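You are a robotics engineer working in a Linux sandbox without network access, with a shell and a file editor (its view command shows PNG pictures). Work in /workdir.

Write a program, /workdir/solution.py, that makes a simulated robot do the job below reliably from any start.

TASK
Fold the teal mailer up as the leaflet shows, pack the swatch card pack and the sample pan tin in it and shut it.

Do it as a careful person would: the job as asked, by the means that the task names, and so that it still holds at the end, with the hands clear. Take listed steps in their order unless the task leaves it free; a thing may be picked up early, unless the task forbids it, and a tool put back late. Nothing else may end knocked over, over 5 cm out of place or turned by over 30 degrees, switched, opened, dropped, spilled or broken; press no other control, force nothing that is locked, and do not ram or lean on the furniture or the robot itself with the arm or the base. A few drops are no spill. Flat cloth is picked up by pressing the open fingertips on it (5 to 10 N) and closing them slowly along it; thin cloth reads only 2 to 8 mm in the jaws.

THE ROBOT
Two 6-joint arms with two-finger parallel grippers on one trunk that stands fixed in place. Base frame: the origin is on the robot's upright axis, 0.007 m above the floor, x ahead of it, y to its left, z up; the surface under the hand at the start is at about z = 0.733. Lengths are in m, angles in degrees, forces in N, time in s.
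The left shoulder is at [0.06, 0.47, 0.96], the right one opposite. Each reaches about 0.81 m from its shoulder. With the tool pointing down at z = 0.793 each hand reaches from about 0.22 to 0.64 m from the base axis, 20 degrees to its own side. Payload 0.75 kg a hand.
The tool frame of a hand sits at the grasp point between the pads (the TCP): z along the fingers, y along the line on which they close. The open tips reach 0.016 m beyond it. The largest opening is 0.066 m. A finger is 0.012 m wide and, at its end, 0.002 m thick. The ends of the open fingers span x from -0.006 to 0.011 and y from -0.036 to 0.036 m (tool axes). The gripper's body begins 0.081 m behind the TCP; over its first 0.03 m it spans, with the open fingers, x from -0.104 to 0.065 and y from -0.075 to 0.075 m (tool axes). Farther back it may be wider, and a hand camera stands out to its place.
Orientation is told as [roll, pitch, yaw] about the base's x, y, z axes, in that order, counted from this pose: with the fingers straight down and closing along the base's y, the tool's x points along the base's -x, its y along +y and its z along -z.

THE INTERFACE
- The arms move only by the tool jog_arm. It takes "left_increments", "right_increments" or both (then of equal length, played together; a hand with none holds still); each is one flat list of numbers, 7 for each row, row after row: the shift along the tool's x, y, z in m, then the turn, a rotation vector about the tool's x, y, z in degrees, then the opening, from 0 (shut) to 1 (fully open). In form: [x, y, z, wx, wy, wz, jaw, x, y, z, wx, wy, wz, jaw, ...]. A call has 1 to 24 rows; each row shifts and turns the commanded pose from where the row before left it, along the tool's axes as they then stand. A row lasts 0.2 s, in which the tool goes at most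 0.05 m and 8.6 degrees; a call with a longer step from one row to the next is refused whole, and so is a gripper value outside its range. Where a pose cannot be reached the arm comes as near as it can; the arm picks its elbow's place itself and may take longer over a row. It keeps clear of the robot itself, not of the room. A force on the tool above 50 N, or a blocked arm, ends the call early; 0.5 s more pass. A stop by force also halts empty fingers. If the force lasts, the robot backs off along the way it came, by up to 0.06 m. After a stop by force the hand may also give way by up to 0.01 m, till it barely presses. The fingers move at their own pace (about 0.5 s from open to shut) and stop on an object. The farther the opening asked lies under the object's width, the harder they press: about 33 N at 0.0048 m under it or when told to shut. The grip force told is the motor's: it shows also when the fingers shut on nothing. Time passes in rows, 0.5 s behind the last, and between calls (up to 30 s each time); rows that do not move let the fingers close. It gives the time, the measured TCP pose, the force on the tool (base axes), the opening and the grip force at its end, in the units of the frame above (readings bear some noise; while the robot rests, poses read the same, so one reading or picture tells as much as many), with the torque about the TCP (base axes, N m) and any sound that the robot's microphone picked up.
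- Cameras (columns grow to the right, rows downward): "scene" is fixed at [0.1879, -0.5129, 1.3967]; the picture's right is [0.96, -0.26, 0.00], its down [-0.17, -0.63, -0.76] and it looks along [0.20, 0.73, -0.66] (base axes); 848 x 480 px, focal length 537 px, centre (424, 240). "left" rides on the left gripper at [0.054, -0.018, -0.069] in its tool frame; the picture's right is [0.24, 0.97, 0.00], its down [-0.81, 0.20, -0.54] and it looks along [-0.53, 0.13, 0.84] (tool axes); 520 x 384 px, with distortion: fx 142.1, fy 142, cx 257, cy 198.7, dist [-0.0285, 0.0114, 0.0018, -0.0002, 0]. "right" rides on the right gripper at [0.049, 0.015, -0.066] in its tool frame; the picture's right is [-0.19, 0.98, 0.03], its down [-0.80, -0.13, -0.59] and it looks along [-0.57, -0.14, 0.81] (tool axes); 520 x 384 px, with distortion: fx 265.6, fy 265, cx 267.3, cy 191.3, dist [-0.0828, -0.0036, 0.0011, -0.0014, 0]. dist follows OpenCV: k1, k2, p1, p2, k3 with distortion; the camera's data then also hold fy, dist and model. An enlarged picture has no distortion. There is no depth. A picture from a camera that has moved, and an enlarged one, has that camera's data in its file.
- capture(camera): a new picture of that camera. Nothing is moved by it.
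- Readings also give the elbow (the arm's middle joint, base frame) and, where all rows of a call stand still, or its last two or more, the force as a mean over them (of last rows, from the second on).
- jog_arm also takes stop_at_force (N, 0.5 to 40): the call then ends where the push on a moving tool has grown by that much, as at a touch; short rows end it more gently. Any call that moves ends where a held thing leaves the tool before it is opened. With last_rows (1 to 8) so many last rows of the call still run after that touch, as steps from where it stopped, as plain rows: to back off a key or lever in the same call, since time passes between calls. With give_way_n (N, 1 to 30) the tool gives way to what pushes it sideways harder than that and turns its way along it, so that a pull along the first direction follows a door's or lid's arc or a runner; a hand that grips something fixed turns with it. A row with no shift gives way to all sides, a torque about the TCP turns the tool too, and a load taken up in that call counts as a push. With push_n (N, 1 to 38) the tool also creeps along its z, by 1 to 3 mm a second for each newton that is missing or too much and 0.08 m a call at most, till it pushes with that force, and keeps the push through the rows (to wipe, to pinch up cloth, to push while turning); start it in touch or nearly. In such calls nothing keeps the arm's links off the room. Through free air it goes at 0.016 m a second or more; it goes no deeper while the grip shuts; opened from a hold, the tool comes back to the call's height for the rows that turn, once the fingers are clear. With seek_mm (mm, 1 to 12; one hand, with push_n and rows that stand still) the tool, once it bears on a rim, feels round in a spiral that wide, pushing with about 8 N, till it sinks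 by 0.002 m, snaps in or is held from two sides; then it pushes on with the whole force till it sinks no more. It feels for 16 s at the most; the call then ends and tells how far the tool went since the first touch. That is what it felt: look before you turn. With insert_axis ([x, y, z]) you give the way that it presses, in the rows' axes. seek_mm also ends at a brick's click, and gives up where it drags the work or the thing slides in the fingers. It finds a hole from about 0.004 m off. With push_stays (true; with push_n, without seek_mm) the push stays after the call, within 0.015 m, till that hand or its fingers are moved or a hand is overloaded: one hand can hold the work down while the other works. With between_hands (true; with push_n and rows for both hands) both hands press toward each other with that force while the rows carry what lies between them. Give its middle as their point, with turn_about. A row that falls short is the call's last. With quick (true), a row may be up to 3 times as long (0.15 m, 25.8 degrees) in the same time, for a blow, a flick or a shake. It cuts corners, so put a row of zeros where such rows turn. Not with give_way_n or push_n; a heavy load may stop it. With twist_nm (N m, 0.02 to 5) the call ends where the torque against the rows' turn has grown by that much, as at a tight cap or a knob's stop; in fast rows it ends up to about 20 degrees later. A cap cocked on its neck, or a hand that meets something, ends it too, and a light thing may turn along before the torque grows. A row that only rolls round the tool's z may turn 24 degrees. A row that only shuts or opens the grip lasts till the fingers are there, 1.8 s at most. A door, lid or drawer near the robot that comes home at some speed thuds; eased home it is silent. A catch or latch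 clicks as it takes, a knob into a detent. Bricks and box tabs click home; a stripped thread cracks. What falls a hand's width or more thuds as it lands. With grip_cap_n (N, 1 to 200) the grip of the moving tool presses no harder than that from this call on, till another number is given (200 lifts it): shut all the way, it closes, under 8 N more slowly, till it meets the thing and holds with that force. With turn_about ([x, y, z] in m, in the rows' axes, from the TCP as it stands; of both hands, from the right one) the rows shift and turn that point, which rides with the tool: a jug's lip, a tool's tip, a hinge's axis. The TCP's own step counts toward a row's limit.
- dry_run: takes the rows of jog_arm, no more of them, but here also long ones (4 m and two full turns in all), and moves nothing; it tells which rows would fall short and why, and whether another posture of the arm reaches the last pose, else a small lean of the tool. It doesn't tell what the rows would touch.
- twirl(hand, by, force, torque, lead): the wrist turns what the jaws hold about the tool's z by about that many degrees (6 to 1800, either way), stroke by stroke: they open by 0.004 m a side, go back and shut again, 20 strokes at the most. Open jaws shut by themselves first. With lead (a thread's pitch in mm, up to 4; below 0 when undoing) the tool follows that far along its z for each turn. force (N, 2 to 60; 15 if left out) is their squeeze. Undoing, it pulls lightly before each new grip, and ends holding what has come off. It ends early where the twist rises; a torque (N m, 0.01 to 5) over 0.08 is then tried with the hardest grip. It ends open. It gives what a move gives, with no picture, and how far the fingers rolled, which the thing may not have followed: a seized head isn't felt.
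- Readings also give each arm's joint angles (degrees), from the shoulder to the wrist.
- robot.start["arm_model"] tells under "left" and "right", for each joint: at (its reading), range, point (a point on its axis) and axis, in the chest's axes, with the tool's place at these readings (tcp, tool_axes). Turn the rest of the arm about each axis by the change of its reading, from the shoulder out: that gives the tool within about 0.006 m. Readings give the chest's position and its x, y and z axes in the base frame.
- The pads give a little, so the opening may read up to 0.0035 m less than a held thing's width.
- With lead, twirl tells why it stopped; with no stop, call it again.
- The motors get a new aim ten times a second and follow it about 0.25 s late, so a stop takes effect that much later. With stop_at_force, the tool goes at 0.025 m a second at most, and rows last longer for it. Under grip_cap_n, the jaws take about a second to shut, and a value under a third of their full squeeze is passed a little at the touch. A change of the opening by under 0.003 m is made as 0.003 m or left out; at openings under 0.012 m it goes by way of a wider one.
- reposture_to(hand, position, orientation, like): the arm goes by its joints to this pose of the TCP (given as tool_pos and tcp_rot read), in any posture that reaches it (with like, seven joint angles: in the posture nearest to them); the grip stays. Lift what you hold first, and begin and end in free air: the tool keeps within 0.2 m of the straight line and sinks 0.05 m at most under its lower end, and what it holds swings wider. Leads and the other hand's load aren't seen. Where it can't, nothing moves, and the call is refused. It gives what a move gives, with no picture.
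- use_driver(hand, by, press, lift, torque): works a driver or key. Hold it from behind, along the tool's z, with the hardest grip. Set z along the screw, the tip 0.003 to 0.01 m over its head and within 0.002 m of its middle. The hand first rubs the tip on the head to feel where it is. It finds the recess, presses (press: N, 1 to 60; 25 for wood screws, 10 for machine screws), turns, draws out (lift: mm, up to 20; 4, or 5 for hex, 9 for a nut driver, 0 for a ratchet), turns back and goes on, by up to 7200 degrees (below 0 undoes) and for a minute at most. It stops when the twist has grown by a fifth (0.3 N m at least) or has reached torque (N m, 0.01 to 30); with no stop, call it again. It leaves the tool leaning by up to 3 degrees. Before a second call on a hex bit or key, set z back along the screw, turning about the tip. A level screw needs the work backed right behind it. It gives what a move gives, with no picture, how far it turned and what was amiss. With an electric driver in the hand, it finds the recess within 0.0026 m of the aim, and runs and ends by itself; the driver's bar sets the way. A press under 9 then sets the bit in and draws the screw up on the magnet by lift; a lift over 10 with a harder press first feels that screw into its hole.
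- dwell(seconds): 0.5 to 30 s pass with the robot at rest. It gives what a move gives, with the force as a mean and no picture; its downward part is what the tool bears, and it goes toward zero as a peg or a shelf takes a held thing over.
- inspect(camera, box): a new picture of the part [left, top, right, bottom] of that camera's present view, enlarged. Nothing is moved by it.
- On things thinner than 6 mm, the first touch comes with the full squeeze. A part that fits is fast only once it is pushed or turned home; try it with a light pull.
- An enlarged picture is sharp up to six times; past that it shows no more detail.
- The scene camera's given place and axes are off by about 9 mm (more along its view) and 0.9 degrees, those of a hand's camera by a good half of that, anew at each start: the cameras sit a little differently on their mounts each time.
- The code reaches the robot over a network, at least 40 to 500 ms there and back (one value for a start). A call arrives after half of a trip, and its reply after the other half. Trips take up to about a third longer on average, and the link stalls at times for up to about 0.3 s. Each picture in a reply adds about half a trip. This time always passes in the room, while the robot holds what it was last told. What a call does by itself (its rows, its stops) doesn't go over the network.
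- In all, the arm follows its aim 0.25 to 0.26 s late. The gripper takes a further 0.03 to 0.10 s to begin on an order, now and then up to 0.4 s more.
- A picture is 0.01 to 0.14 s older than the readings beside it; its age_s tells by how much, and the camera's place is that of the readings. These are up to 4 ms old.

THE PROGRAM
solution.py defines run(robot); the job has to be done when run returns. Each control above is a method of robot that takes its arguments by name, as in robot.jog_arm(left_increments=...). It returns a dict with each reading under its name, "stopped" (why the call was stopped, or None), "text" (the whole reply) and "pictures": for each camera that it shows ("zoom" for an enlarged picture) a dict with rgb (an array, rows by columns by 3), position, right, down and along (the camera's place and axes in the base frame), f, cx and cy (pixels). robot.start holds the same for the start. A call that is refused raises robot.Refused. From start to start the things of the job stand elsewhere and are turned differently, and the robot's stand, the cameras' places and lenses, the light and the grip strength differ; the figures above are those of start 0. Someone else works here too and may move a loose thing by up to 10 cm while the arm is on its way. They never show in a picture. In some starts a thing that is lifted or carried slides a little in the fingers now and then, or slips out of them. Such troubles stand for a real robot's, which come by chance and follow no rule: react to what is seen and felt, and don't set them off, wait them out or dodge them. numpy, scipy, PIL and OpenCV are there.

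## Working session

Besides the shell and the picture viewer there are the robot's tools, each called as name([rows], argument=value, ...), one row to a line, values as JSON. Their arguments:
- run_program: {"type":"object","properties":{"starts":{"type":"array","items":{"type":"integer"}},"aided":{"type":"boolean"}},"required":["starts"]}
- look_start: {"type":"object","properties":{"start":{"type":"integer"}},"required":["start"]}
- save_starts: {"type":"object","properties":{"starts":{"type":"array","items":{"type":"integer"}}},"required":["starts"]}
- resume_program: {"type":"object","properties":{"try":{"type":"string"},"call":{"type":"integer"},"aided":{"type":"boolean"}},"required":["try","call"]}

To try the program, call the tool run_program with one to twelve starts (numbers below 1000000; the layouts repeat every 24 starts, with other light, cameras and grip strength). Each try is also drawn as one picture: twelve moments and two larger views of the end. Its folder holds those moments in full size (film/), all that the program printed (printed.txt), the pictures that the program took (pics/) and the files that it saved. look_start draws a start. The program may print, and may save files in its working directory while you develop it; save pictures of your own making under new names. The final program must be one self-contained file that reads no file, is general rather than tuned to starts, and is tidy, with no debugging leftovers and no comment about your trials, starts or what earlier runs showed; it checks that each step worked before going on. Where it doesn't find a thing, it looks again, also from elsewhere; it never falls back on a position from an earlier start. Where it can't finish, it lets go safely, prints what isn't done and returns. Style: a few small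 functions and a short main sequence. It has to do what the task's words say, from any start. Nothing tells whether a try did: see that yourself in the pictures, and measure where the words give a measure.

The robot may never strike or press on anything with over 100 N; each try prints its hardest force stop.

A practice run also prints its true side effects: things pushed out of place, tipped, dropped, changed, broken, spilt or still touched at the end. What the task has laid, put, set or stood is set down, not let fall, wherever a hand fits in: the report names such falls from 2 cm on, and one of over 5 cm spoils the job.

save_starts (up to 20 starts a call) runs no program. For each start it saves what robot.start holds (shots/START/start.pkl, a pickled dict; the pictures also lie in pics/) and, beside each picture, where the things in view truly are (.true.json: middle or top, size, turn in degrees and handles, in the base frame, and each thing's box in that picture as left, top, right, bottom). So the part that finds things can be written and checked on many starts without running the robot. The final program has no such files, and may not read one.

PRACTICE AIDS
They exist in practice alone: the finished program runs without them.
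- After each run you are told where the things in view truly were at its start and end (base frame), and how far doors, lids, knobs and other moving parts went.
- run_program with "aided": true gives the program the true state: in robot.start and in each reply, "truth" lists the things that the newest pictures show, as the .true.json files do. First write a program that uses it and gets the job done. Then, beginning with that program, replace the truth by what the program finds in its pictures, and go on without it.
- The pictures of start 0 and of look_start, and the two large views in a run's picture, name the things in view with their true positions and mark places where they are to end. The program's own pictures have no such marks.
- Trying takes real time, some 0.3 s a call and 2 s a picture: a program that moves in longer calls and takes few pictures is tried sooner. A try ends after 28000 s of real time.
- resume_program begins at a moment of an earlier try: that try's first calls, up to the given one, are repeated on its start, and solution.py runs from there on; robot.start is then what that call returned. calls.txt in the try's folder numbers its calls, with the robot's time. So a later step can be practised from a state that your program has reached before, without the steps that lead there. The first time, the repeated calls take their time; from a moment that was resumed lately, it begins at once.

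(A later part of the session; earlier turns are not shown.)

run_program(starts=[12,14,16,17,20,9,0,1,3,4,5,6], aided=true)

```text
start 12: the program ran to its end; ended at 3274 s after 1129 calls; force stops 0; side effects: post box front is still touched; picture: runs/070_start12/film.png
truly, at the start (base frame, m): teal mailer middle [0.404, -0.061, 0.743], turned -32.0 degrees; swatch card pack middle [0.39, -0.317, 0.749], turned 164.0 degrees; teal mailer inside top [0.406, -0.057, 0.744], turned -32.0 degrees; sample pan tin middle [0.368, 0.288, 0.75], turned -149.0 degrees; teal mailer left lid wing middle [0.41, 0.124, 0.743], turned to 0.0 degrees (shut 90.0, open 0.0); teal mailer left back ear middle [0.359, 0.06, 0.743], turned to 0.0 degrees (shut 90.0, open 0.0); teal mailer lid middle [0.489, 0.074, 0.743], turned to -0.0 degrees (shut 90.0, open 0.0); teal mailer tuck flap middle [0.529, 0.138, 0.743], turned to -0.0 degrees (shut 90.0, open 0.0); teal mailer back wall middle [0.447, 0.007, 0.743], turned to -0.0 degrees (shut 90.0, open 0.0); teal mailer left outer wall middle [0.309, -0.001, 0.743], turned to -0.0 degrees (shut 90.0, open 0.0); teal mailer left wall top middle [0.281, 0.016, 0.743], turned to -0.0 degrees (shut 90.0, open 0.0); teal mailer left inner wall middle [0.255, 0.033, 0.743], turned to -0.0 degrees (shut 90.0, open 0.0); teal mailer right lid wing middle [0.568, 0.025, 0.743], turned to 0.0 degrees (shut 90.0, open 0.0); teal mailer front wall middle [0.361, -0.129, 0.743], turned to 0.0 degrees (shut 90.0, open 0.0); teal mailer right front ear middle [0.449, -0.182, 0.743], turned to -0.0 degrees (shut 90.0, open 0.0); teal mailer right back ear middle [0.533, -0.048, 0.743], turned to 0.0 degrees (shut 90.0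, open 0.0)
truly, at the end (base frame, m): teal mailer middle [0.378, 0.03, 0.743], turned -89.0 degrees; swatch card pack middle [0.378, 0.067, 0.752], turned -5.0 degrees; teal mailer inside top [0.382, 0.03, 0.744], turned -89.0 degrees; sample pan tin middle [0.375, 0.002, 0.753], turned 2.0 degrees; teal mailer front wall middle [0.327, 0.029, 0.771], turned to 89.5 degrees (shut 90.0, open 0.0); teal mailer right front ear middle [0.35, -0.051, 0.771], turned to 89.4 degrees (shut 90.0, open 0.0); teal mailer right wall top middle [0.379, -0.051, 0.801], turned to 93.7 degrees (shut 90.0, open 0.0); teal mailer right inner wall middle [0.379, -0.047, 0.772], turned to 85.6 degrees (shut 90.0, open 0.0); teal mailer right outer wall middle [0.379, -0.054, 0.772], turned to 89.5 degrees (shut 90.0, open 0.0); teal mailer right lid wing middle [0.407, -0.044, 0.85], turned to 84.6 degrees (shut 90.0, open 0.0); teal mailer back wall middle [0.43, 0.03, 0.772], turned to 90.1 degrees (shut 90.0, open 0.0); teal mailer left lid wing middle [0.426, 0.123, 0.851], turned to -1.3 degrees (shut 90.0, open 0.0); teal mailer lid middle [0.427, 0.03, 0.851], turned to 2.8 degrees (shut 90.0, open 0.0); teal mailer left inner wall middle [0.377, 0.106, 0.773], turned to 90.3 degrees (shut 90.0, open 0.0); teal mailer tuck flap middle [0.401, 0.03, 0.911], turned to 62.6 degrees (shut 90.0, open 0.0); teal mailer left wall top middle [0.377, 0.11, 0.801], turned to 89.0 degrees (shut 90.0, open 0.0)
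truly, parts that move: teal mailer left lid wing turns from 90 (shut) to 0 (open) degrees: 0 at the start, -1.4 to 0 on the way, -1.3 at the end; teal mailer left back ear turns from 90 (shut) to 0 (open) degrees: 0 at the start, -15.8 to 135.5 on the way, 89.4 at the end; teal mailer lid turns from 90 (shut) to 0 (open) degrees: -0 at the start, -0.7 to 12.3 on the way, 2.8 at the end; teal mailer tuck flap turns from 90 (shut) to 0 (open) degrees: -0 at the start, -0 to 111.8 on the way, 62.6 at the end; teal mailer back wall turns from 90 (shut) to 0 (open) degrees: -0 at the start, -0.1 to 91 on the way, 90.1 at the end; teal mailer left outer wall turns from 90 (shut) to 0 (open) degrees: -0 at the start, -0.1 to 90.5 on the way, 89.5 at the end; teal mailer left wall top turns from 90 (shut) to 0 (open) degrees: -0 at the start, -0 to 98.9 on the way, 89 at the end; teal mailer left inner wall turns from 90 (shut) to 0 (open) degrees: -0 at the start, -0 to 110 on the way, 90.3 at the end

start 14: the program ran to its end; ended at 4225 s after 2271 calls; force stops 0; side effects: none; picture: runs/070_start14/film.png
truly, at the start (base frame, m): teal mailer middle [0.343, 0.018, 0.745], turned -103.0 degrees; swatch card pack middle [0.311, -0.278, 0.752], turned 29.0 degrees; teal mailer inside top [0.347, 0.017, 0.747], turned -103.0 degrees; sample pan tin middle [0.331, 0.344, 0.753], turned -103.0 degrees; teal mailer right outer wall middle [0.317, -0.092, 0.745], turned to -0.0 degrees (shut 90.0, open 0.0); teal mailer right wall top middle [0.31, -0.123, 0.745], turned to -0.0 degrees (shut 90.0, open 0.0); teal mailer right inner wall middle [0.303, -0.154, 0.745], turned to -0.0 degrees (shut 90.0, open 0.0); teal mailer right back ear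 middle [0.397, -0.099, 0.745], turned to 0.0 degrees (shut 90.0, open 0.0); teal mailer right front ear middle [0.243, -0.064, 0.745], turned to -0.0 degrees (shut 90.0, open 0.0); teal mailer back wall middle [0.421, 0.0, 0.745], turned to -0.0 degrees (shut 90.0, open 0.0); teal mailer right lid wing middle [0.477, -0.109, 0.745], turned to 0.0 degrees (shut 90.0, open 0.0); teal mailer front wall middle [0.265, 0.036, 0.745], turned to 0.0 degrees (shut 90.0, open 0.0); teal mailer lid middle [0.498, -0.018, 0.745], turned to -0.0 degrees (shut 90.0, open 0.0); teal mailer left front ear middle [0.289, 0.136, 0.745], turned to -0.0 degrees (shut 90.0, open 0.0); teal mailer left outer wall middle [0.368, 0.128, 0.745], turned to -0.0 degrees (shut 90.0, open 0.0); teal mailer left wall top middle [0.375, 0.159, 0.745], turned to -0.0 degrees (shut 90.0, open 0.0)
truly, at the end (base frame, m): teal mailer middle [0.403, 0.02, 0.745], turned -82.0 degrees; swatch card pack middle [0.299, -0.284, 0.752], turned 15.0 degrees; teal mailer inside top [0.407, 0.021, 0.747], turned -82.0 degrees; sample pan tin middle [0.331, 0.344, 0.753], turned -103.0 degrees; teal mailer left outer wall middle [0.387, 0.132, 0.745], turned to 0.0 degrees (shut 90.0, open 0.0); teal mailer left back ear middle [0.456, 0.129, 0.77], turned to 27.7 degrees (shut 90.0, open 0.0); teal mailer left wall top middle [0.383, 0.164, 0.745], turned to 0.0 degrees (shut 90.0, open 0.0); teal mailer left front ear middle [0.311, 0.111, 0.745], turned to 0.0 degrees (shut 90.0, open 0.0); teal mailer left inner wall middle [0.378, 0.195, 0.745], turned to -0.0 degrees (shut 90.0, open 0.0); teal mailer back wall middle [0.477, 0.031, 0.762], turned to 36.3 degrees (shut 90.0, open 0.0); teal mailer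 front wall middle [0.324, 0.009, 0.745], turned to 0.0 degrees (shut 90.0, open 0.0); teal mailer left lid wing middle [0.528, 0.132, 0.809], turned to 0.0 degrees (shut 90.0, open 0.0); teal mailer lid middle [0.541, 0.04, 0.809], turned to -0.4 degrees (shut 90.0, open 0.0); teal mailer right outer wall middle [0.419, -0.091, 0.745], turned to 0.1 degrees (shut 90.0, open 0.0); teal mailer right back ear middle [0.49, -0.071, 0.762], turned to 1.1 degrees (shut 90.0, open 0.0); teal mailer right front ear middle [0.339, -0.092, 0.746], turned to 1.0 degrees (shut 90.0, open 0.0)
truly, parts that move: teal mailer right outer wall turns from 90 (shut) to 0 (open) degrees: -0 at the start, -0.1 to 1 on the way, 0.1 at the end; teal mailer right wall top turns from 90 (shut) to 0 (open) degrees: -0 at the start, -0 to 0.3 on the way, 0.2 at the end; teal mailer right inner wall turns from 90 (shut) to 0 (open) degrees: -0 at the start, -0.1 to -0 on the way, -0.1 at the end; teal mailer right back ear turns from 90 (shut) to 0 (open) degrees: 0 at the start, 0 to 1.4 on the way, 1.1 at the end; teal mailer right front ear turns from 90 (shut) to 0 (open) degrees: -0 at the start, -0 to 1.4 on the way, 1 at the end; teal mailer back wall turns from 90 (shut) to 0 (open) degrees: -0 at the start, -0.2 to 79.9 on the way, 36.3 at the end; teal mailer right lid wing turns from 90 (shut) to 0 (open) degrees: 0 at the start, 0 to 1.4 on the way, 1.2 at the end; teal mailer front wall turns from 90 (shut) to 0 (open) degrees: 0 at the start, 0 to 0 on the way, 0 at the end

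start 16: the program ran to its end; ended at 2701 s after 887 calls; force stops 0; side effects: post box front is still touched; picture: runs/070_start16/film.png
truly, at the start (base frame, m): teal mailer middle [0.315, 0.061, 0.736], turned -80.0 degrees; swatch card pack middle [0.42, -0.205, 0.742], turned 81.0 degrees; teal mailer inside top [0.319, 0.062, 0.737], turned -80.0 degrees; sample pan tin middle [0.36, 0.409, 0.744], turned 168.0 degrees; teal mailer right wall top middle [0.339, -0.081, 0.736], turned to -0.0 degrees (shut 90.0, open 0.0); teal mailer right outer wall middle [0.334, -0.05, 0.736], turned to -0.0 degrees (shut 90.0, open 0.0); teal mailer right inner wall middle [0.345, -0.112, 0.736], turned to -0.0 degrees (shut 90.0, open 0.0); teal mailer right back ear middle [0.41, -0.026, 0.736], turned to 0.0 degrees (shut 90.0, open 0.0); teal mailer right front ear middle [0.254, -0.053, 0.736], turned to -0.0 degrees (shut 90.0, open 0.0); teal mailer right lid wing middle [0.488, -0.003, 0.736], turned to 0.0 degrees (shut 90.0, open 0.0); teal mailer back wall middle [0.394, 0.075, 0.736], turned to -0.0 degrees (shut 90.0, open 0.0); teal mailer front wall middle [0.236, 0.048, 0.736], turned to 0.0 degrees (shut 90.0, open 0.0); teal mailer left inner wall middle [0.285, 0.235, 0.736], turned to -0.0 degrees (shut 90.0, open 0.0); teal mailer left wall top middle [0.29, 0.204, 0.736], turned to -0.0 degrees (shut 90.0, open 0.0); teal mailer left back ear middle [0.375, 0.176, 0.736], turned to 0.0 degrees (shut 90.0, open 0.0); teal mailer left outer wall middle [0.296, 0.172, 0.736], turned to -0.0 degrees (shut 90.0, open 0.0)
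truly, at the end (base frame, m): teal mailer middle [0.394, 0.001, 0.736], turned -88.0 degrees; swatch card pack middle [0.478, -0.203, 0.742], turned -89.0 degrees; teal mailer inside top [0.398, 0.002, 0.737], turned -88.0 degrees; sample pan tin middle [0.36, 0.409, 0.744], turned 168.0 degrees; teal mailer front wall middle [0.341, -0.001, 0.764], turned to 86.9 degrees (shut 90.0, open 0.0); teal mailer left front ear middle [0.36, 0.083, 0.764], turned to 83.5 degrees (shut 90.0, open 0.0); teal mailer left back ear middle [0.425, 0.086, 0.766], turned to 81.7 degrees (shut 90.0, open 0.0); teal mailer left outer wall middle [0.39, 0.114, 0.736], turned to 0.4 degrees (shut 90.0, open 0.0); teal mailer back wall middle [0.45, 0.003, 0.765], turned to 81.5 degrees (shut 90.0, open 0.0); teal mailer right front ear middle [0.367, -0.081, 0.764], turned to 86.7 degrees (shut 90.0, open 0.0); teal mailer left wall top middle [0.389, 0.146, 0.736], turned to -0.1 degrees (shut 90.0, open 0.0); teal mailer right lid wing middle [0.465, -0.089, 0.843], turned to 0.3 degrees (shut 90.0, open 0.0); teal mailer lid middle [0.462, 0.004, 0.842], turned to -0.0 degrees (shut 90.0, open 0.0); teal mailer left lid wing middle [0.458, 0.097, 0.843], turned to 0.0 degrees (shut 90.0, open 0.0); teal mailer right back ear middle [0.431, -0.079, 0.766], turned to 85.5 degrees (shut 90.0, open 0.0); teal mailer tuck flap middle [0.473, 0.004, 0.917], turned to -0.0 degrees (shut 90.0, open 0.0)
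truly, parts that move: teal mailer right wall top turns from 90 (shut) to 0 (open) degrees: -0 at the start, -0.1 to 5.2 on the way, 0.1 at the end; teal mailer right outer wall turns from 90 (shut) to 0 (open) degrees: -0 at the start, -0.1 to 8 on the way, 0 at the end; teal mailer right inner wall turns from 90 (shut) to 0 (open) degrees: -0 at the start, -0.1 to 77.6 on the way, 44.1 at the end; teal mailer right back ear turns from 90 (shut) to 0 (open) degrees: 0 at the start, -22 to 143.6 on the way, 85.5 at the end; teal mailer right front ear turns from 90 (shut) to 0 (open) degrees: -0 at the start, -22.3 to 145.5 on the way, 86.7 at the end; teal mailer right lid wing turns from 90 (shut) to 0 (open) degrees: 0 at the start, 0 to 0.5 on the way, 0.3 at the end; teal mailer back wall turns from 90 (shut) to 0 (open) degrees: -0 at the start, -0.1 to 85.6 on the way, 81.5 at the end; teal mailer front wall turns from 90 (shut) to 0 (open) degrees: 0 at the start, -0.1 to 144.4 on the way, 86.9 at the end

start 17: the program ran to its end; ended at 2822 s after 887 calls; force stops 0; side effects: post box front is still touched; picture: runs/070_start17/film.png
truly, at the start (base frame, m): teal mailer middle [0.454, -0.091, 0.738], turned -4.0 degrees; swatch card pack middle [0.304, -0.348, 0.745], turned 139.0 degrees; teal mailer inside top [0.454, -0.087, 0.74], turned -4.0 degrees; sample pan tin middle [0.338, 0.183, 0.745], turned -141.0 degrees; teal mailer left front ear middle [0.346, -0.162, 0.738], turned to -0.0 degrees (shut 90.0, open 0.0); teal mailer front wall middle [0.448, -0.171, 0.738], turned to 0.0 degrees (shut 90.0, open 0.0); teal mailer left lid wing middle [0.372, 0.075, 0.738], turned to 0.0 degrees (shut 90.0, open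 0.0); teal mailer left back ear middle [0.357, -0.005, 0.738], turned to 0.0 degrees (shut 90.0, open 0.0); teal mailer left outer wall middle [0.341, -0.083, 0.738], turned to -0.0 degrees (shut 90.0, open 0.0); teal mailer left wall top middle [0.309, -0.08, 0.738], turned to -0.0 degrees (shut 90.0, open 0.0); teal mailer left inner wall middle [0.278, -0.078, 0.738], turned to -0.0 degrees (shut 90.0, open 0.0); teal mailer lid middle [0.465, 0.068, 0.738], turned to -0.0 degrees (shut 90.0, open 0.0); teal mailer right front ear middle [0.55, -0.177, 0.738], turned to -0.0 degrees (shut 90.0, open 0.0); teal mailer back wall middle [0.459, -0.01, 0.738], turned to -0.0 degrees (shut 90.0, open 0.0); teal mailer tuck flap middle [0.47, 0.143, 0.738], turned to -0.0 degrees (shut 90.0, open 0.0); teal mailer right outer wall middle [0.566, -0.099, 0.738], turned to -0.0 degrees (shut 90.0, open 0.0)
truly, at the end (base frame, m): teal mailer middle [0.389, -0.008, 0.74], turned -89.0 degrees; swatch card pack middle [0.304, -0.348, 0.745], turned 139.0 degrees; teal mailer inside top [0.393, -0.008, 0.742], turned -89.0 degrees; sample pan tin middle [0.472, 0.315, 0.745], turned -90.0 degrees; teal mailer front wall middle [0.337, -0.009, 0.767], turned to 89.0 degrees (shut 90.0, open 0.0); teal mailer right front ear middle [0.36, -0.089, 0.767], turned to 89.4 degrees (shut 90.0, open 0.0); teal mailer right wall top middle [0.389, -0.088, 0.798], turned to 93.4 degrees (shut 90.0, open 0.0); teal mailer right inner wall middle [0.39, -0.084, 0.769], turned to 85.9 degrees (shut 90.0, open 0.0); teal mailer right outer wall middle [0.39, -0.092, 0.769], turned to 89.5 degrees (shut 90.0, open 0.0); teal mailer back wall middle [0.44, -0.007, 0.771], turned to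 89.3 degrees (shut 90.0, open 0.0); teal mailer left front ear middle [0.358, 0.074, 0.767], turned to 82.6 degrees (shut 90.0, open 0.0); teal mailer lid middle [0.439, -0.007, 0.85], turned to -0.1 degrees (shut 90.0, open 0.0); teal mailer left lid wing middle [0.437, 0.086, 0.85], turned to 0.0 degrees (shut 90.0, open 0.0); teal mailer right lid wing middle [0.44, -0.1, 0.85], turned to 0.7 degrees (shut 90.0, open 0.0); teal mailer left back ear middle [0.417, 0.076, 0.769], turned to 81.3 degrees (shut 90.0, open 0.0); teal mailer tuck flap middle [0.437, -0.007, 0.925], turned to -0.0 degrees (shut 90.0, open 0.0)
truly, parts that move: teal mailer left front ear turns from 90 (shut) to 0 (open) degrees: -0 at the start, -23.1 to 139 on the way, 82.6 at the end; teal mailer front wall turns from 90 (shut) to 0 (open) degrees: 0 at the start, 0 to 145.2 on the way, 89 at the end; teal mailer left lid wing turns from 90 (shut) to 0 (open) degrees: 0 at the start, 0 to 0 on the way, 0 at the end; teal mailer left back ear turns from 90 (shut) to 0 (open) degrees: 0 at the start, -22 to 137.1 on the way, 81.3 at the end; teal mailer left outer wall turns from 90 (shut) to 0 (open) degrees: -0 at the start, -0.1 to 6.5 on the way, 0.3 at the end; teal mailer left wall top turns from 90 (shut) to 0 (open) degrees: -0 at the start, -0.2 to 5.7 on the way, -0.1 at the end; teal mailer left inner wall turns from 90 (shut) to 0 (open) degrees: -0 at the start, -0.1 to 74.6 on the way, 42.2 at the end; teal mailer lid turns from 90 (shut) to 0 (open) degrees: -0 at the start, -0.2 to 0.1 on the way, -0.1 at the end

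start 20: the program ran to its end; ended at 4447 s after 1516 calls; force stops 0; side effects: none; picture: runs/070_start20/film.png
truly, at the start (base frame, m): teal mailer middle [0.377, 0.059, 0.745], turned -113.0 degrees; swatch card pack middle [0.409, -0.2, 0.752], turned -25.0 degrees; teal mailer inside top [0.381, 0.058, 0.746], turned -113.0 degrees; sample pan tin middle [0.305, 0.296, 0.752], turned -145.0 degrees; teal mailer left front ear middle [0.344, 0.184, 0.745], turned to -0.0 degrees (shut 90.0, open 0.0); teal mailer left outer wall middle [0.421, 0.163, 0.745], turned to -0.0 degrees (shut 90.0, open 0.0); teal mailer left wall top middle [0.434, 0.193, 0.745], turned to -0.0 degrees (shut 90.0, open 0.0); teal mailer left inner wall middle [0.446, 0.221, 0.745], turned to -0.0 degrees (shut 90.0, open 0.0); teal mailer front wall middle [0.303, 0.091, 0.745], turned to 0.0 degrees (shut 90.0, open 0.0); teal mailer right inner wall middle [0.308, -0.103, 0.745], turned to -0.0 degrees (shut 90.0, open 0.0); teal mailer right wall top middle [0.32, -0.074, 0.745], turned to -0.0 degrees (shut 90.0, open 0.0); teal mailer left back ear middle [0.49, 0.122, 0.745], turned to 0.0 degrees (shut 90.0, open 0.0); teal mailer right outer wall middle [0.333, -0.044, 0.745], turned to -0.0 degrees (shut 90.0, open 0.0); teal mailer right back ear middle [0.41, -0.066, 0.745], turned to 0.0 degrees (shut 90.0, open 0.0); teal mailer right front ear middle [0.264, -0.004, 0.745], turned to -0.0 degrees (shut 90.0, open 0.0); teal mailer back wall middle [0.451, 0.028, 0.745], turned to -0.0 degrees (shut 90.0, open 0.0)
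truly, at the end (base frame, m): teal mailer middle [0.371, 0.004, 0.745], turned -87.0 degrees; swatch card pack middle [0.372, 0.05, 0.755], turned -7.0 degrees; teal mailer inside top [0.375, 0.005, 0.746], turned -87.0 degrees; sample pan tin middle [0.368, -0.018, 0.755], turned 1.0 degrees; teal mailer left inner wall middle [0.365, 0.111, 0.793], turned to 90.5 degrees (shut 90.0, open 0.0); teal mailer left lid wing middle [0.368, 0.097, 0.811], turned to -15.0 degrees (shut 90.0, open 0.0); teal mailer left outer wall middle [0.365, 0.112, 0.761], turned to 34.7 degrees (shut 90.0, open 0.0); teal mailer left front ear middle [0.337, 0.085, 0.773], turned to 83.3 degrees (shut 90.0, open 0.0); teal mailer back wall middle [0.423, 0.007, 0.774], turned to 89.4 degrees (shut 90.0, open 0.0); teal mailer lid middle [0.373, 0.005, 0.805], turned to 87.9 degrees (shut 90.0, open 0.0); teal mailer right wall top middle [0.376, -0.076, 0.803], turned to 87.6 degrees (shut 90.0, open 0.0); teal mailer right lid wing middle [0.376, -0.068, 0.784], turned to 88.8 degrees (shut 90.0, open 0.0); teal mailer right outer wall middle [0.376, -0.079, 0.774], turned to 89.5 degrees (shut 90.0, open 0.0); teal mailer tuck flap middle [0.323, 0.002, 0.782], turned to 91.3 degrees (shut 90.0, open 0.0); teal mailer right inner wall middle [0.375, -0.072, 0.775], turned to 91.7 degrees (shut 90.0, open 0.0); teal mailer right front ear middle [0.346, -0.077, 0.773], turned to 89.4 degrees (shut 90.0, open 0.0)
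truly, parts that move: teal mailer left front ear turns from 90 (shut) to 0 (open) degrees: -0 at the start, -17.3 to 140.4 on the way, 83.3 at the end; teal mailer left outer wall turns from 90 (shut) to 0 (open) degrees: -0 at the start, -0.1 to 90.5 on the way, 34.7 at the end; teal mailer left wall top turns from 90 (shut) to 0 (open) degrees: -0 at the start, -0.3 to 60.7 on the way, 35.7 at the end; teal mailer left inner wall turns from 90 (shut) to 0 (open) degrees: -0 at the start, -0.1 to 129.2 on the way, 90.5 at the end; teal mailer front wall turns from 90 (shut) to 0 (open) degrees: 0 at the start, 0 to 142.8 on the way, 89.3 at the end; teal mailer right inner wall turns from 90 (shut) to 0 (open) degrees: -0 at the start, -0.1 to 110.1 on the way, 91.7 at the end; teal mailer right wall top turns from 90 (shut) to 0 (open) degrees: -0 at the start, -0 to 93.8 on the way, 87.6 at the end; teal mailer left back ear turns from 90 (shut) to 0 (open) degrees: 0 at the start, -16.2 to 134.1 on the way, 83.3 at the end

start 9: the program ran to its end; ended at 6054 s after 2578 calls; force stops 0; side effects: none; picture: runs/070_start9/film.png
truly, at the start (base frame, m): teal mailer middle [0.313, 0.028, 0.74], turned -107.0 degrees; swatch card pack middle [0.209, -0.367, 0.747], turned 87.0 degrees; teal mailer inside top [0.317, 0.027, 0.742], turned -107.0 degrees; sample pan tin middle [0.442, 0.247, 0.749], turned -177.0 degrees; teal mailer left outer wall middle [0.345, 0.136, 0.74], turned to -0.0 degrees (shut 90.0, open 0.0); teal mailer left wall top middle [0.354, 0.167, 0.74], turned to -0.0 degrees (shut 90.0, open 0.0); teal mailer left back ear middle [0.418, 0.103, 0.74], turned to 0.0 degrees (shut 90.0, open 0.0); teal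 mailer left front ear middle [0.267, 0.149, 0.74], turned to -0.0 degrees (shut 90.0, open 0.0); teal mailer right inner wall middle [0.262, -0.141, 0.74], turned to -0.0 degrees (shut 90.0, open 0.0); teal mailer right wall top middle [0.271, -0.111, 0.74], turned to -0.0 degrees (shut 90.0, open 0.0); teal mailer right back ear middle [0.359, -0.093, 0.74], turned to 0.0 degrees (shut 90.0, open 0.0); teal mailer left inner wall middle [0.364, 0.197, 0.74], turned to -0.0 degrees (shut 90.0, open 0.0); teal mailer right outer wall middle [0.28, -0.08, 0.74], turned to -0.0 degrees (shut 90.0, open 0.0); teal mailer back wall middle [0.39, 0.005, 0.74], turned to -0.0 degrees (shut 90.0, open 0.0); teal mailer front wall middle [0.236, 0.051, 0.74], turned to 0.0 degrees (shut 90.0, open 0.0); teal mailer right lid wing middle [0.439, -0.107, 0.74], turned to 0.0 degrees (shut 90.0, open 0.0)
truly, at the end (base frame, m): teal mailer middle [0.367, -0.021, 0.74], turned -79.0 degrees; swatch card pack middle [0.209, -0.367, 0.747], turned 87.0 degrees; teal mailer inside top [0.371, -0.02, 0.742], turned -79.0 degrees; sample pan tin middle [0.472, 0.322, 0.749], turned -90.0 degrees; teal mailer right outer wall middle [0.388, -0.132, 0.74], turned to -0.0 degrees (shut 90.0, open 0.0); teal mailer right back ear middle [0.458, -0.108, 0.758], turned to 1.1 degrees (shut 90.0, open 0.0); teal mailer right wall top middle [0.394, -0.163, 0.741], turned to 0.4 degrees (shut 90.0, open 0.0); teal mailer right lid wing middle [0.518, -0.087, 0.808], turned to 0.3 degrees (shut 90.0, open 0.0); teal mailer right front ear middle [0.309, -0.137, 0.741], turned to 1.2 degrees (shut 90.0, open 0.0); teal mailer back wall middle [0.44, -0.007, 0.759], turned to 38.8 degrees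 (shut 90.0, open 0.0); teal mailer right inner wall middle [0.4, -0.194, 0.741], turned to -0.0 degrees (shut 90.0, open 0.0); teal mailer lid middle [0.5, 0.005, 0.808], turned to 0.1 degrees (shut 90.0, open 0.0); teal mailer front wall middle [0.288, -0.036, 0.741], turned to 0.0 degrees (shut 90.0, open 0.0); teal mailer tuck flap middle [0.557, 0.016, 0.855], turned to 0.0 degrees (shut 90.0, open 0.0); teal mailer left back ear middle [0.413, 0.089, 0.766], turned to 28.4 degrees (shut 90.0, open 0.0); teal mailer left lid wing middle [0.482, 0.096, 0.808], turned to 0.0 degrees (shut 90.0, open 0.0)
truly, parts that move: teal mailer left outer wall turns from 90 (shut) to 0 (open) degrees: -0 at the start, -0 to -0 on the way, 0 at the end; teal mailer left wall top turns from 90 (shut) to 0 (open) degrees: -0 at the start, -0 to -0 on the way, -0 at the end; teal mailer left back ear turns from 90 (shut) to 0 (open) degrees: 0 at the start, 0 to 51.1 on the way, 28.4 at the end; teal mailer left front ear turns from 90 (shut) to 0 (open) degrees: -0 at the start, -0 to -0 on the way, -0 at the end; teal mailer right inner wall turns from 90 (shut) to 0 (open) degrees: -0 at the start, -0 to -0 on the way, -0 at the end; teal mailer right wall top turns from 90 (shut) to 0 (open) degrees: -0 at the start, -0 to 0.4 on the way, 0.4 at the end; teal mailer right back ear turns from 90 (shut) to 0 (open) degrees: 0 at the start, 0 to 1.1 on the way, 1.1 at the end; teal mailer left inner wall turns from 90 (shut) to 0 (open) degrees: -0 at the start, -0 to -0 on the way, -0 at the end

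start 0: the program ran to its end; ended at 2388 s after 808 calls; force stops 0; side effects: none; picture: runs/070_start0/film.png
truly, at the start (base frame, m): teal mailer middle [0.358, 0.144, 0.734], turned -172.0 degrees; swatch card pack middle [0.449, -0.189, 0.741], turned 79.0 degrees; teal mailer inside top [0.359, 0.14, 0.736], turned -172.0 degrees; sample pan tin middle [0.442, 0.357, 0.742], turned 47.0 degrees; teal mailer right lid wing middle [0.287, -0.027, 0.734], turned to 0.0 degrees (shut 90.0, open 0.0); teal mailer left front ear middle [0.449, 0.236, 0.734], turned to -0.0 degrees (shut 90.0, open 0.0); teal mailer right back ear middle [0.267, 0.052, 0.734], turned to 0.0 degrees (shut 90.0, open 0.0); teal mailer front wall middle [0.348, 0.223, 0.734], turned to 0.0 degrees (shut 90.0, open 0.0); teal mailer lid middle [0.38, -0.014, 0.734], turned to -0.0 degrees (shut 90.0, open 0.0); teal mailer back wall middle [0.369, 0.064, 0.734], turned to -0.0 degrees (shut 90.0, open 0.0); teal mailer tuck flap middle [0.39, -0.089, 0.734], turned to -0.0 degrees (shut 90.0, open 0.0); teal mailer right outer wall middle [0.247, 0.129, 0.734], turned to -0.0 degrees (shut 90.0, open 0.0); teal mailer right wall top middle [0.215, 0.124, 0.734], turned to -0.0 degrees (shut 90.0, open 0.0); teal mailer right front ear middle [0.246, 0.208, 0.734], turned to -0.0 degrees (shut 90.0, open 0.0); teal mailer right inner wall middle [0.184, 0.12, 0.734], turned to -0.0 degrees (shut 90.0, open 0.0); teal mailer left lid wing middle [0.472, -0.002, 0.734], turned to 0.0 degrees (shut 90.0, open 0.0)
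truly, at the end (base frame, m): teal mailer middle [0.386, 0.008, 0.734], turned -86.0 degrees; swatch card pack middle [0.389, 0.031, 0.744], turned 3.0 degrees; teal mailer inside top [0.39, 0.008, 0.736], turned -86.0 degrees; sample pan tin middle [0.397, -0.031, 0.745], turned 11.0 degrees; teal mailer left wall top middle [0.38, 0.088, 0.792], turned to 93.9 degrees (shut 90.0, open 0.0); teal mailer left outer wall middle [0.38, 0.091, 0.763], turned to 89.5 degrees (shut 90.0, open 0.0); teal mailer right wall top middle [0.392, -0.072, 0.792], turned to 93.0 degrees (shut 90.0, open 0.0); teal mailer left inner wall middle [0.381, 0.084, 0.764], turned to 85.4 degrees (shut 90.0, open 0.0); teal mailer left lid wing middle [0.382, 0.08, 0.769], turned to 89.2 degrees (shut 90.0, open 0.0); teal mailer right front ear middle [0.362, -0.074, 0.762], turned to 89.4 degrees (shut 90.0, open 0.0); teal mailer right outer wall middle [0.392, -0.076, 0.763], turned to 89.5 degrees (shut 90.0, open 0.0); teal mailer right inner wall middle [0.391, -0.069, 0.764], turned to 86.3 degrees (shut 90.0, open 0.0); teal mailer right lid wing middle [0.392, -0.064, 0.769], turned to 89.6 degrees (shut 90.0, open 0.0)
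truly, parts that move: teal mailer right lid wing turns from 90 (shut) to 0 (open) degrees: 0 at the start, 0 to 150.6 on the way, 89.6 at the end; teal mailer left front ear turns from 90 (shut) to 0 (open) degrees: -0 at the start, -21.4 to 140.2 on the way, 89.4 at the end; teal mailer right back ear turns from 90 (shut) to 0 (open) degrees: 0 at the start, -22.2 to 140.7 on the way, 89.4 at the end; teal mailer front wall turns from 90 (shut) to 0 (open) degrees: 0 at the start, 0 to 144.6 on the way, 89.3 at the end; teal mailer lid turns from 90 (shut) to 0 (open) degrees: -0 at the start, -3.4 to 91.5 on the way, 91.5 at the end; teal mailer back wall turns from 90 (shut) to 0 (open) degrees: -0 at the start, -0.2 to 91.3 on the way, 91.1 at the end; teal mailer tuck flap turns from 90 (shut) to 0 (open) degrees: -0 at the start, -0 to 127.1 on the way, 88 at the end; teal mailer right outer wall turns from 90 (shut) to 0 (open) degrees: -0 at the start, -0.3 to 90.4 on the way, 89.5 at the end

start 1: the program ran to its end; ended at 2400 s after 803 calls; force stops 0; side effects: post box front is still touched; picture: runs/070_start1/film.png
truly, at the start (base frame, m): teal mailer middle [0.429, -0.034, 0.733], turned 112.0 degrees; swatch card pack middle [0.364, -0.287, 0.74], turned -146.0 degrees; teal mailer inside top [0.426, -0.036, 0.735], turned 112.0 degrees; sample pan tin middle [0.34, 0.25, 0.741], turned -175.0 degrees; teal mailer right inner wall middle [0.363, 0.129, 0.733], turned to -0.0 degrees (shut 90.0, open 0.0); teal mailer right wall top middle [0.375, 0.1, 0.733], turned to -0.0 degrees (shut 90.0, open 0.0); teal mailer right outer wall middle [0.387, 0.07, 0.733], turned to -0.0 degrees (shut 90.0, open 0.0);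 teal mailer right front ear middle [0.464, 0.09, 0.733], turned to -0.0 degrees (shut 90.0, open 0.0); teal mailer right back ear middle [0.318, 0.031, 0.733], turned to 0.0 degrees (shut 90.0, open 0.0); teal mailer front wall middle [0.504, -0.004, 0.733], turned to 0.0 degrees (shut 90.0, open 0.0); teal mailer left lid wing middle [0.316, -0.181, 0.733], turned to 0.0 degrees (shut 90.0, open 0.0); teal mailer right lid wing middle [0.246, -0.008, 0.733], turned to 0.0 degrees (shut 90.0, open 0.0); teal mailer back wall middle [0.354, -0.065, 0.733], turned to -0.0 degrees (shut 90.0, open 0.0); teal mailer lid middle [0.281, -0.094, 0.733], turned to -0.0 degrees (shut 90.0, open 0.0); teal mailer left back ear middle [0.394, -0.159, 0.733], turned to 0.0 degrees (shut 90.0, open 0.0); teal mailer tuck flap middle [0.212, -0.122, 0.733], turned to -0.0 degrees (shut 90.0, open 0.0)
truly, at the end (base frame, m): teal mailer middle [0.393, -0.004, 0.734], turned -90.0 degrees; swatch card pack middle [0.359, -0.379, 0.74], turned -145.0 degrees; teal mailer inside top [0.397, -0.004, 0.735], turned -90.0 degrees; sample pan tin middle [0.475, 0.354, 0.741], turned 61.0 degrees; teal mailer front wall middle [0.339, -0.004, 0.762], turned to 86.6 degrees (shut 90.0, open 0.0); teal mailer left front ear middle [0.362, 0.079, 0.762], turned to 82.5 degrees (shut 90.0, open 0.0); teal mailer left back ear middle [0.425, 0.079, 0.763], turned to 80.1 degrees (shut 90.0, open 0.0); teal mailer left outer wall middle [0.393, 0.108, 0.733], turned to 0.2 degrees (shut 90.0, open 0.0); teal mailer back wall middle [0.447, -0.005, 0.763], turned to 84.6 degrees (shut 90.0, open 0.0); teal mailer right front ear middle [0.362, -0.084, 0.762], turned to 89.0 degrees (shut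 90.0, open 0.0); teal mailer right lid wing middle [0.454, -0.098, 0.841], turned to 0.1 degrees (shut 90.0, open 0.0); teal mailer left wall top middle [0.393, 0.141, 0.733], turned to -0.0 degrees (shut 90.0, open 0.0); teal mailer lid middle [0.454, -0.004, 0.841], turned to -0.2 degrees (shut 90.0, open 0.0); teal mailer right inner wall middle [0.392, -0.096, 0.795], turned to 70.5 degrees (shut 90.0, open 0.0); teal mailer left lid wing middle [0.455, 0.089, 0.841], turned to 0.2 degrees (shut 90.0, open 0.0); teal mailer right back ear middle [0.424, -0.086, 0.763], turned to 85.5 degrees (shut 90.0, open 0.0)
truly, parts that move: teal mailer right inner wall turns from 90 (shut) to 0 (open) degrees: -0 at the start, -0 to 118.1 on the way, 70.5 at the end; teal mailer right wall top turns from 90 (shut) to 0 (open) degrees: -0 at the start, -0 to 78.7 on the way, 40.2 at the end; teal mailer right outer wall turns from 90 (shut) to 0 (open) degrees: -0 at the start, -0.7 to 90.7 on the way, 52 at the end; teal mailer right front ear turns from 90 (shut) to 0 (open) degrees: -0 at the start, -24.9 to 150.4 on the way, 89 at the end; teal mailer right back ear turns from 90 (shut) to 0 (open) degrees: 0 at the start, -22.8 to 143.1 on the way, 85.5 at the end; teal mailer front wall turns from 90 (shut) to 0 (open) degrees: 0 at the start, 0 to 145.2 on the way, 86.6 at the end; teal mailer left lid wing turns from 90 (shut) to 0 (open) degrees: 0 at the start, 0 to 0.3 on the way, 0.2 at the end; teal mailer right lid wing turns from 90 (shut) to 0 (open) degrees: 0 at the start, 0 to 0.1 on the way, 0.1 at the end

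start 3: the program ran to its end; ended at 2209 s after 743 calls; force stops 0; side effects: none; picture: runs/070_start3/film.png
truly, at the start (base frame, m): teal mailer middle [0.466, -0.159, 0.736], turned -10.0 degrees; swatch card pack middle [0.287, -0.469, 0.744], turned -18.0 degrees; teal mailer inside top [0.467, -0.155, 0.738], turned -10.0 degrees; sample pan tin middle [0.455, 0.205, 0.743], turned -174.0 degrees; teal mailer left back ear middle [0.379, -0.064, 0.736], turned to 0.0 degrees (shut 90.0, open 0.0); teal mailer left lid wing middle [0.402, 0.014, 0.736], turned to 0.0 degrees (shut 90.0, open 0.0); teal mailer left inner wall middle [0.292, -0.129, 0.736], turned to -0.0 degrees (shut 90.0, open 0.0); teal mailer left wall top middle [0.323, -0.134, 0.736], turned to -0.0 degrees (shut 90.0, open 0.0); teal mailer left outer wall middle [0.355, -0.14, 0.736], turned to -0.0 degrees (shut 90.0, open 0.0); teal mailer lid middle [0.494, -0.002, 0.736], turned to -0.0 degrees (shut 90.0, open 0.0); teal mailer back wall middle [0.48, -0.08, 0.736], turned to -0.0 degrees (shut 90.0, open 0.0); teal mailer tuck flap middle [0.507, 0.072, 0.736], turned to -0.0 degrees (shut 90.0, open 0.0); teal mailer left front ear middle [0.351, -0.219, 0.736], turned to -0.0 degrees (shut 90.0, open 0.0); teal mailer front wall middle [0.452, -0.238, 0.736], turned to 0.0 degrees (shut 90.0, open 0.0); teal mailer right front ear middle [0.553, -0.255, 0.736], turned to -0.0 degrees (shut 90.0, open 0.0); teal mailer right lid wing middle [0.585, -0.018, 0.736], turned to 0.0 degrees (shut 90.0, open 0.0)
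truly, at the end (base frame, m): teal mailer middle [0.383, -0.007, 0.736], turned -86.0 degrees; swatch card pack middle [0.385, 0.034, 0.747], turned -177.0 degrees; teal mailer inside top [0.387, -0.007, 0.738], turned -86.0 degrees; sample pan tin middle [0.391, -0.029, 0.746], turned -176.0 degrees; teal mailer right wall top middle [0.39, -0.087, 0.794], turned to 93.8 degrees (shut 90.0, open 0.0); teal mailer left wall top middle [0.377, 0.073, 0.794], turned to 89.8 degrees (shut 90.0, open 0.0); teal mailer right front ear middle [0.36, -0.089, 0.764], turned to 89.4 degrees (shut 90.0, open 0.0); teal mailer right outer wall middle [0.39, -0.091, 0.766], turned to 89.5 degrees (shut 90.0, open 0.0); teal mailer right inner wall middle [0.389, -0.084, 0.766], turned to 85.5 degrees (shut 90.0, open 0.0); teal mailer right lid wing middle [0.39, -0.079, 0.771], turned to 88.9 degrees (shut 90.0, open 0.0); teal mailer left outer wall middle [0.377, 0.076, 0.766], turned to 89.5 degrees (shut 90.0, open 0.0); teal mailer left inner wall middle [0.378, 0.069, 0.766], turned to 89.5 degrees (shut 90.0, open 0.0); teal mailer left lid wing middle [0.379, 0.064, 0.771], turned to 90.3 degrees (shut 90.0, open 0.0)
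truly, parts that move: teal mailer left back ear turns from 90 (shut) to 0 (open) degrees: 0 at the start, -20.9 to 135.5 on the way, 89.4 at the end; teal mailer left lid wing turns from 90 (shut) to 0 (open) degrees: 0 at the start, 0 to 151 on the way, 90.3 at the end; teal mailer left inner wall turns from 90 (shut) to 0 (open) degrees: -0 at the start, -0 to 109.8 on the way, 89.5 at the end; teal mailer left wall top turns from 90 (shut) to 0 (open) degrees: -0 at the start, -0 to 98.7 on the way, 89.8 at the end; teal mailer left outer wall turns from 90 (shut) to 0 (open) degrees: -0 at the start, -0 to 90.5 on the way, 89.5 at the end; teal mailer lid turns from 90 (shut) to 0 (open) degrees: -0 at the start, -3.6 to 91.5 on the way, 91.5 at the end; teal mailer back wall turns from 90 (shut) to 0 (open) degrees: -0 at the start, -0 to 91.3 on the way, 91.2 at the end; teal mailer tuck flap turns from 90 (shut) to 0 (open) degrees: -0 at the start, -0 to 129.9 on the way, 88 at the end

start 4: the program ran to its end; ended at 2109 s after 1065 calls; force stops 0; side effects: none; picture: runs/070_start4/film.png
truly, at the start (base frame, m): teal mailer middle [0.317, -0.022, 0.744], turned -102.0 degrees; swatch card pack middle [0.321, -0.299, 0.751], turned 167.0 degrees; teal mailer inside top [0.32, -0.023, 0.746], turned -102.0 degrees; sample pan tin middle [0.419, 0.239, 0.753], turned 152.0 degrees; teal mailer right back ear middle [0.373, -0.138, 0.744], turned to 0.0 degrees (shut 90.0, open 0.0); teal mailer right lid wing middle [0.454, -0.146, 0.744], turned to 0.0 degrees (shut 90.0, open 0.0); teal mailer right wall top middle [0.287, -0.164, 0.744], turned to -0.0 degrees (shut 90.0, open 0.0); teal mailer right outer wall middle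 [0.294, -0.132, 0.744], turned to -0.0 degrees (shut 90.0, open 0.0); teal mailer right inner wall middle [0.281, -0.195, 0.744], turned to -0.0 degrees (shut 90.0, open 0.0); teal mailer back wall middle [0.395, -0.039, 0.744], turned to -0.0 degrees (shut 90.0, open 0.0); teal mailer left wall top middle [0.346, 0.12, 0.744], turned to -0.0 degrees (shut 90.0, open 0.0); teal mailer left outer wall middle [0.339, 0.088, 0.744], turned to -0.0 degrees (shut 90.0, open 0.0); teal mailer left inner wall middle [0.352, 0.151, 0.744], turned to -0.0 degrees (shut 90.0, open 0.0); teal mailer lid middle [0.473, -0.054, 0.744], turned to -0.0 degrees (shut 90.0, open 0.0); teal mailer left front ear middle [0.26, 0.094, 0.744], turned to -0.0 degrees (shut 90.0, open 0.0); teal mailer left back ear middle [0.415, 0.062, 0.744], turned to 0.0 degrees (shut 90.0, open 0.0)
truly, at the end (base frame, m): teal mailer middle [0.398, -0.012, 0.745], turned -95.0 degrees; swatch card pack middle [0.3, -0.303, 0.751], turned -149.0 degrees; teal mailer inside top [0.402, -0.013, 0.746], turned -95.0 degrees; sample pan tin middle [0.469, 0.324, 0.753], turned -90.0 degrees; teal mailer right outer wall middle [0.388, -0.124, 0.745], turned to -0.0 degrees (shut 90.0, open 0.0); teal mailer right wall top middle [0.385, -0.157, 0.745], turned to 0.3 degrees (shut 90.0, open 0.0); teal mailer right front ear middle [0.31, -0.107, 0.745], turned to 1.4 degrees (shut 90.0, open 0.0); teal mailer right back ear middle [0.467, -0.122, 0.745], turned to 1.4 degrees (shut 90.0, open 0.0); teal mailer right inner wall middle [0.382, -0.188, 0.745], turned to -0.0 degrees (shut 90.0, open 0.0); teal mailer front wall middle [0.319, -0.005, 0.745], turned to 0.0 degrees (shut 90.0, open 0.0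); teal mailer back wall middle [0.479, -0.02, 0.745], turned to -0.0 degrees (shut 90.0, open 0.0); teal mailer right lid wing middle [0.549, -0.12, 0.745], turned to 1.4 degrees (shut 90.0, open 0.0); teal mailer lid middle [0.557, -0.028, 0.744], turned to 0.0 degrees (shut 90.0, open 0.0); teal mailer left back ear middle [0.487, 0.079, 0.756], turned to 31.2 degrees (shut 90.0, open 0.0); teal mailer left outer wall middle [0.409, 0.1, 0.745], turned to 0.0 degrees (shut 90.0, open 0.0); teal mailer left front ear middle [0.329, 0.097, 0.745], turned to 0.0 degrees (shut 90.0, open 0.0)
truly, parts that move: teal mailer right back ear turns from 90 (shut) to 0 (open) degrees: 0 at the start, 0 to 3.4 on the way, 1.4 at the end; teal mailer right lid wing turns from 90 (shut) to 0 (open) degrees: 0 at the start, 0 to 1.4 on the way, 1.4 at the end; teal mailer right wall top turns from 90 (shut) to 0 (open) degrees: -0 at the start, -0 to 0.3 on the way, 0.3 at the end; teal mailer right outer wall turns from 90 (shut) to 0 (open) degrees: -0 at the start, -0 to 3.7 on the way, -0 at the end; teal mailer right inner wall turns from 90 (shut) to 0 (open) degrees: -0 at the start, -0 to -0 on the way, -0 at the end; teal mailer back wall turns from 90 (shut) to 0 (open) degrees: -0 at the start, -0 to 1 on the way, -0 at the end; teal mailer left wall top turns from 90 (shut) to 0 (open) degrees: -0 at the start, -0 to -0 on the way, 0 at the end; teal mailer left outer wall turns from 90 (shut) to 0 (open) degrees: -0 at the start, -0 to -0 on the way, 0 at the end

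start 5: the program ran to its end; ended at 3061 s after 973 calls; force stops 2, the hardest at 50 N; side effects: post box front is still touched; post box left side is still touched; post box left inner is still touched; picture: runs/070_start5/film.png
truly, at the start (base frame, m): teal mailer middle [0.418, 0.159, 0.744], turned -21.0 degrees; swatch card pack middle [0.398, -0.148, 0.751], turned -90.0 degrees; teal mailer inside top [0.419, 0.163, 0.745], turned -21.0 degrees; sample pan tin middle [0.311, 0.341, 0.751], turned 154.0 degrees; teal mailer left front ear middle [0.294, 0.123, 0.744], turned to -0.0 degrees (shut 90.0, open 0.0); teal mailer front wall middle [0.389, 0.084, 0.744], turned to 0.0 degrees (shut 90.0, open 0.0); teal mailer left outer wall middle [0.313, 0.2, 0.744], turned to -0.0 degrees (shut 90.0, open 0.0); teal mailer right front ear middle [0.485, 0.048, 0.744], turned to -0.0 degrees (shut 90.0, open 0.0); teal mailer left wall top middle [0.283, 0.212, 0.744], turned to -0.0 degrees (shut 90.0, open 0.0); teal mailer left inner wall middle [0.254, 0.223, 0.744], turned to -0.0 degrees (shut 90.0, open 0.0); teal mailer left lid wing middle [0.389, 0.342, 0.744], turned to 0.0 degrees (shut 90.0, open 0.0); teal mailer lid middle [0.476, 0.308, 0.744], turned to -0.0 degrees (shut 90.0, open 0.0); teal mailer left back ear middle [0.351, 0.27, 0.744], turned to 0.0 degrees (shut 90.0, open 0.0); teal mailer tuck flap middle [0.503, 0.378, 0.744], turned to -0.0 degrees (shut 90.0, open 0.0); teal mailer back wall middle [0.447, 0.234, 0.744], turned to -0.0 degrees (shut 90.0, open 0.0); teal mailer right outer wall middle [0.523, 0.118, 0.744], turned to -0.0 degrees (shut 90.0, open 0.0)
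truly, at the end (base frame, m): teal mailer middle [0.395, 0.002, 0.745], turned -92.0 degrees; swatch card pack middle [0.468, -0.215, 0.751], turned -90.0 degrees; teal mailer inside top [0.399, 0.002, 0.746], turned -92.0 degrees; sample pan tin middle [0.314, 0.399, 0.751], turned 165.0 degrees; teal mailer left outer wall middle [0.397, 0.085, 0.774], turned to 90.4 degrees (shut 90.0, open 0.0); teal mailer left inner wall middle [0.397, 0.079, 0.778], turned to 119.6 degrees (shut 90.0, open 0.0); teal mailer left front ear middle [0.367, 0.083, 0.773], turned to 89.9 degrees (shut 90.0, open 0.0); teal mailer left wall top middle [0.396, 0.081, 0.805], turned to 60.0 degrees (shut 90.0, open 0.0); teal mailer left back ear middle [0.426, 0.081, 0.773], turned to 89.9 degrees (shut 90.0, open 0.0); teal mailer front wall middle [0.342, 0.003, 0.772], turned to 87.5 degrees (shut 90.0, open 0.0); teal mailer right front ear middle [0.362, -0.077, 0.773], turned to 89.4 degrees (shut 90.0, open 0.0); teal mailer right wall top middle [0.391, -0.078, 0.803], turned to 86.0 degrees (shut 90.0, open 0.0); teal mailer right inner wall middle [0.392, -0.075, 0.775], turned to 93.3 degrees (shut 90.0, open 0.0); teal mailer right outer wall middle [0.392, -0.082, 0.774], turned to 89.5 degrees (shut 90.0, open 0.0); teal mailer right back ear middle [0.421, -0.079, 0.773], turned to 89.4 degrees (shut 90.0, open 0.0); teal mailer back wall middle [0.446, 0.0, 0.775], turned to 90.0 degrees (shut 90.0, open 0.0)
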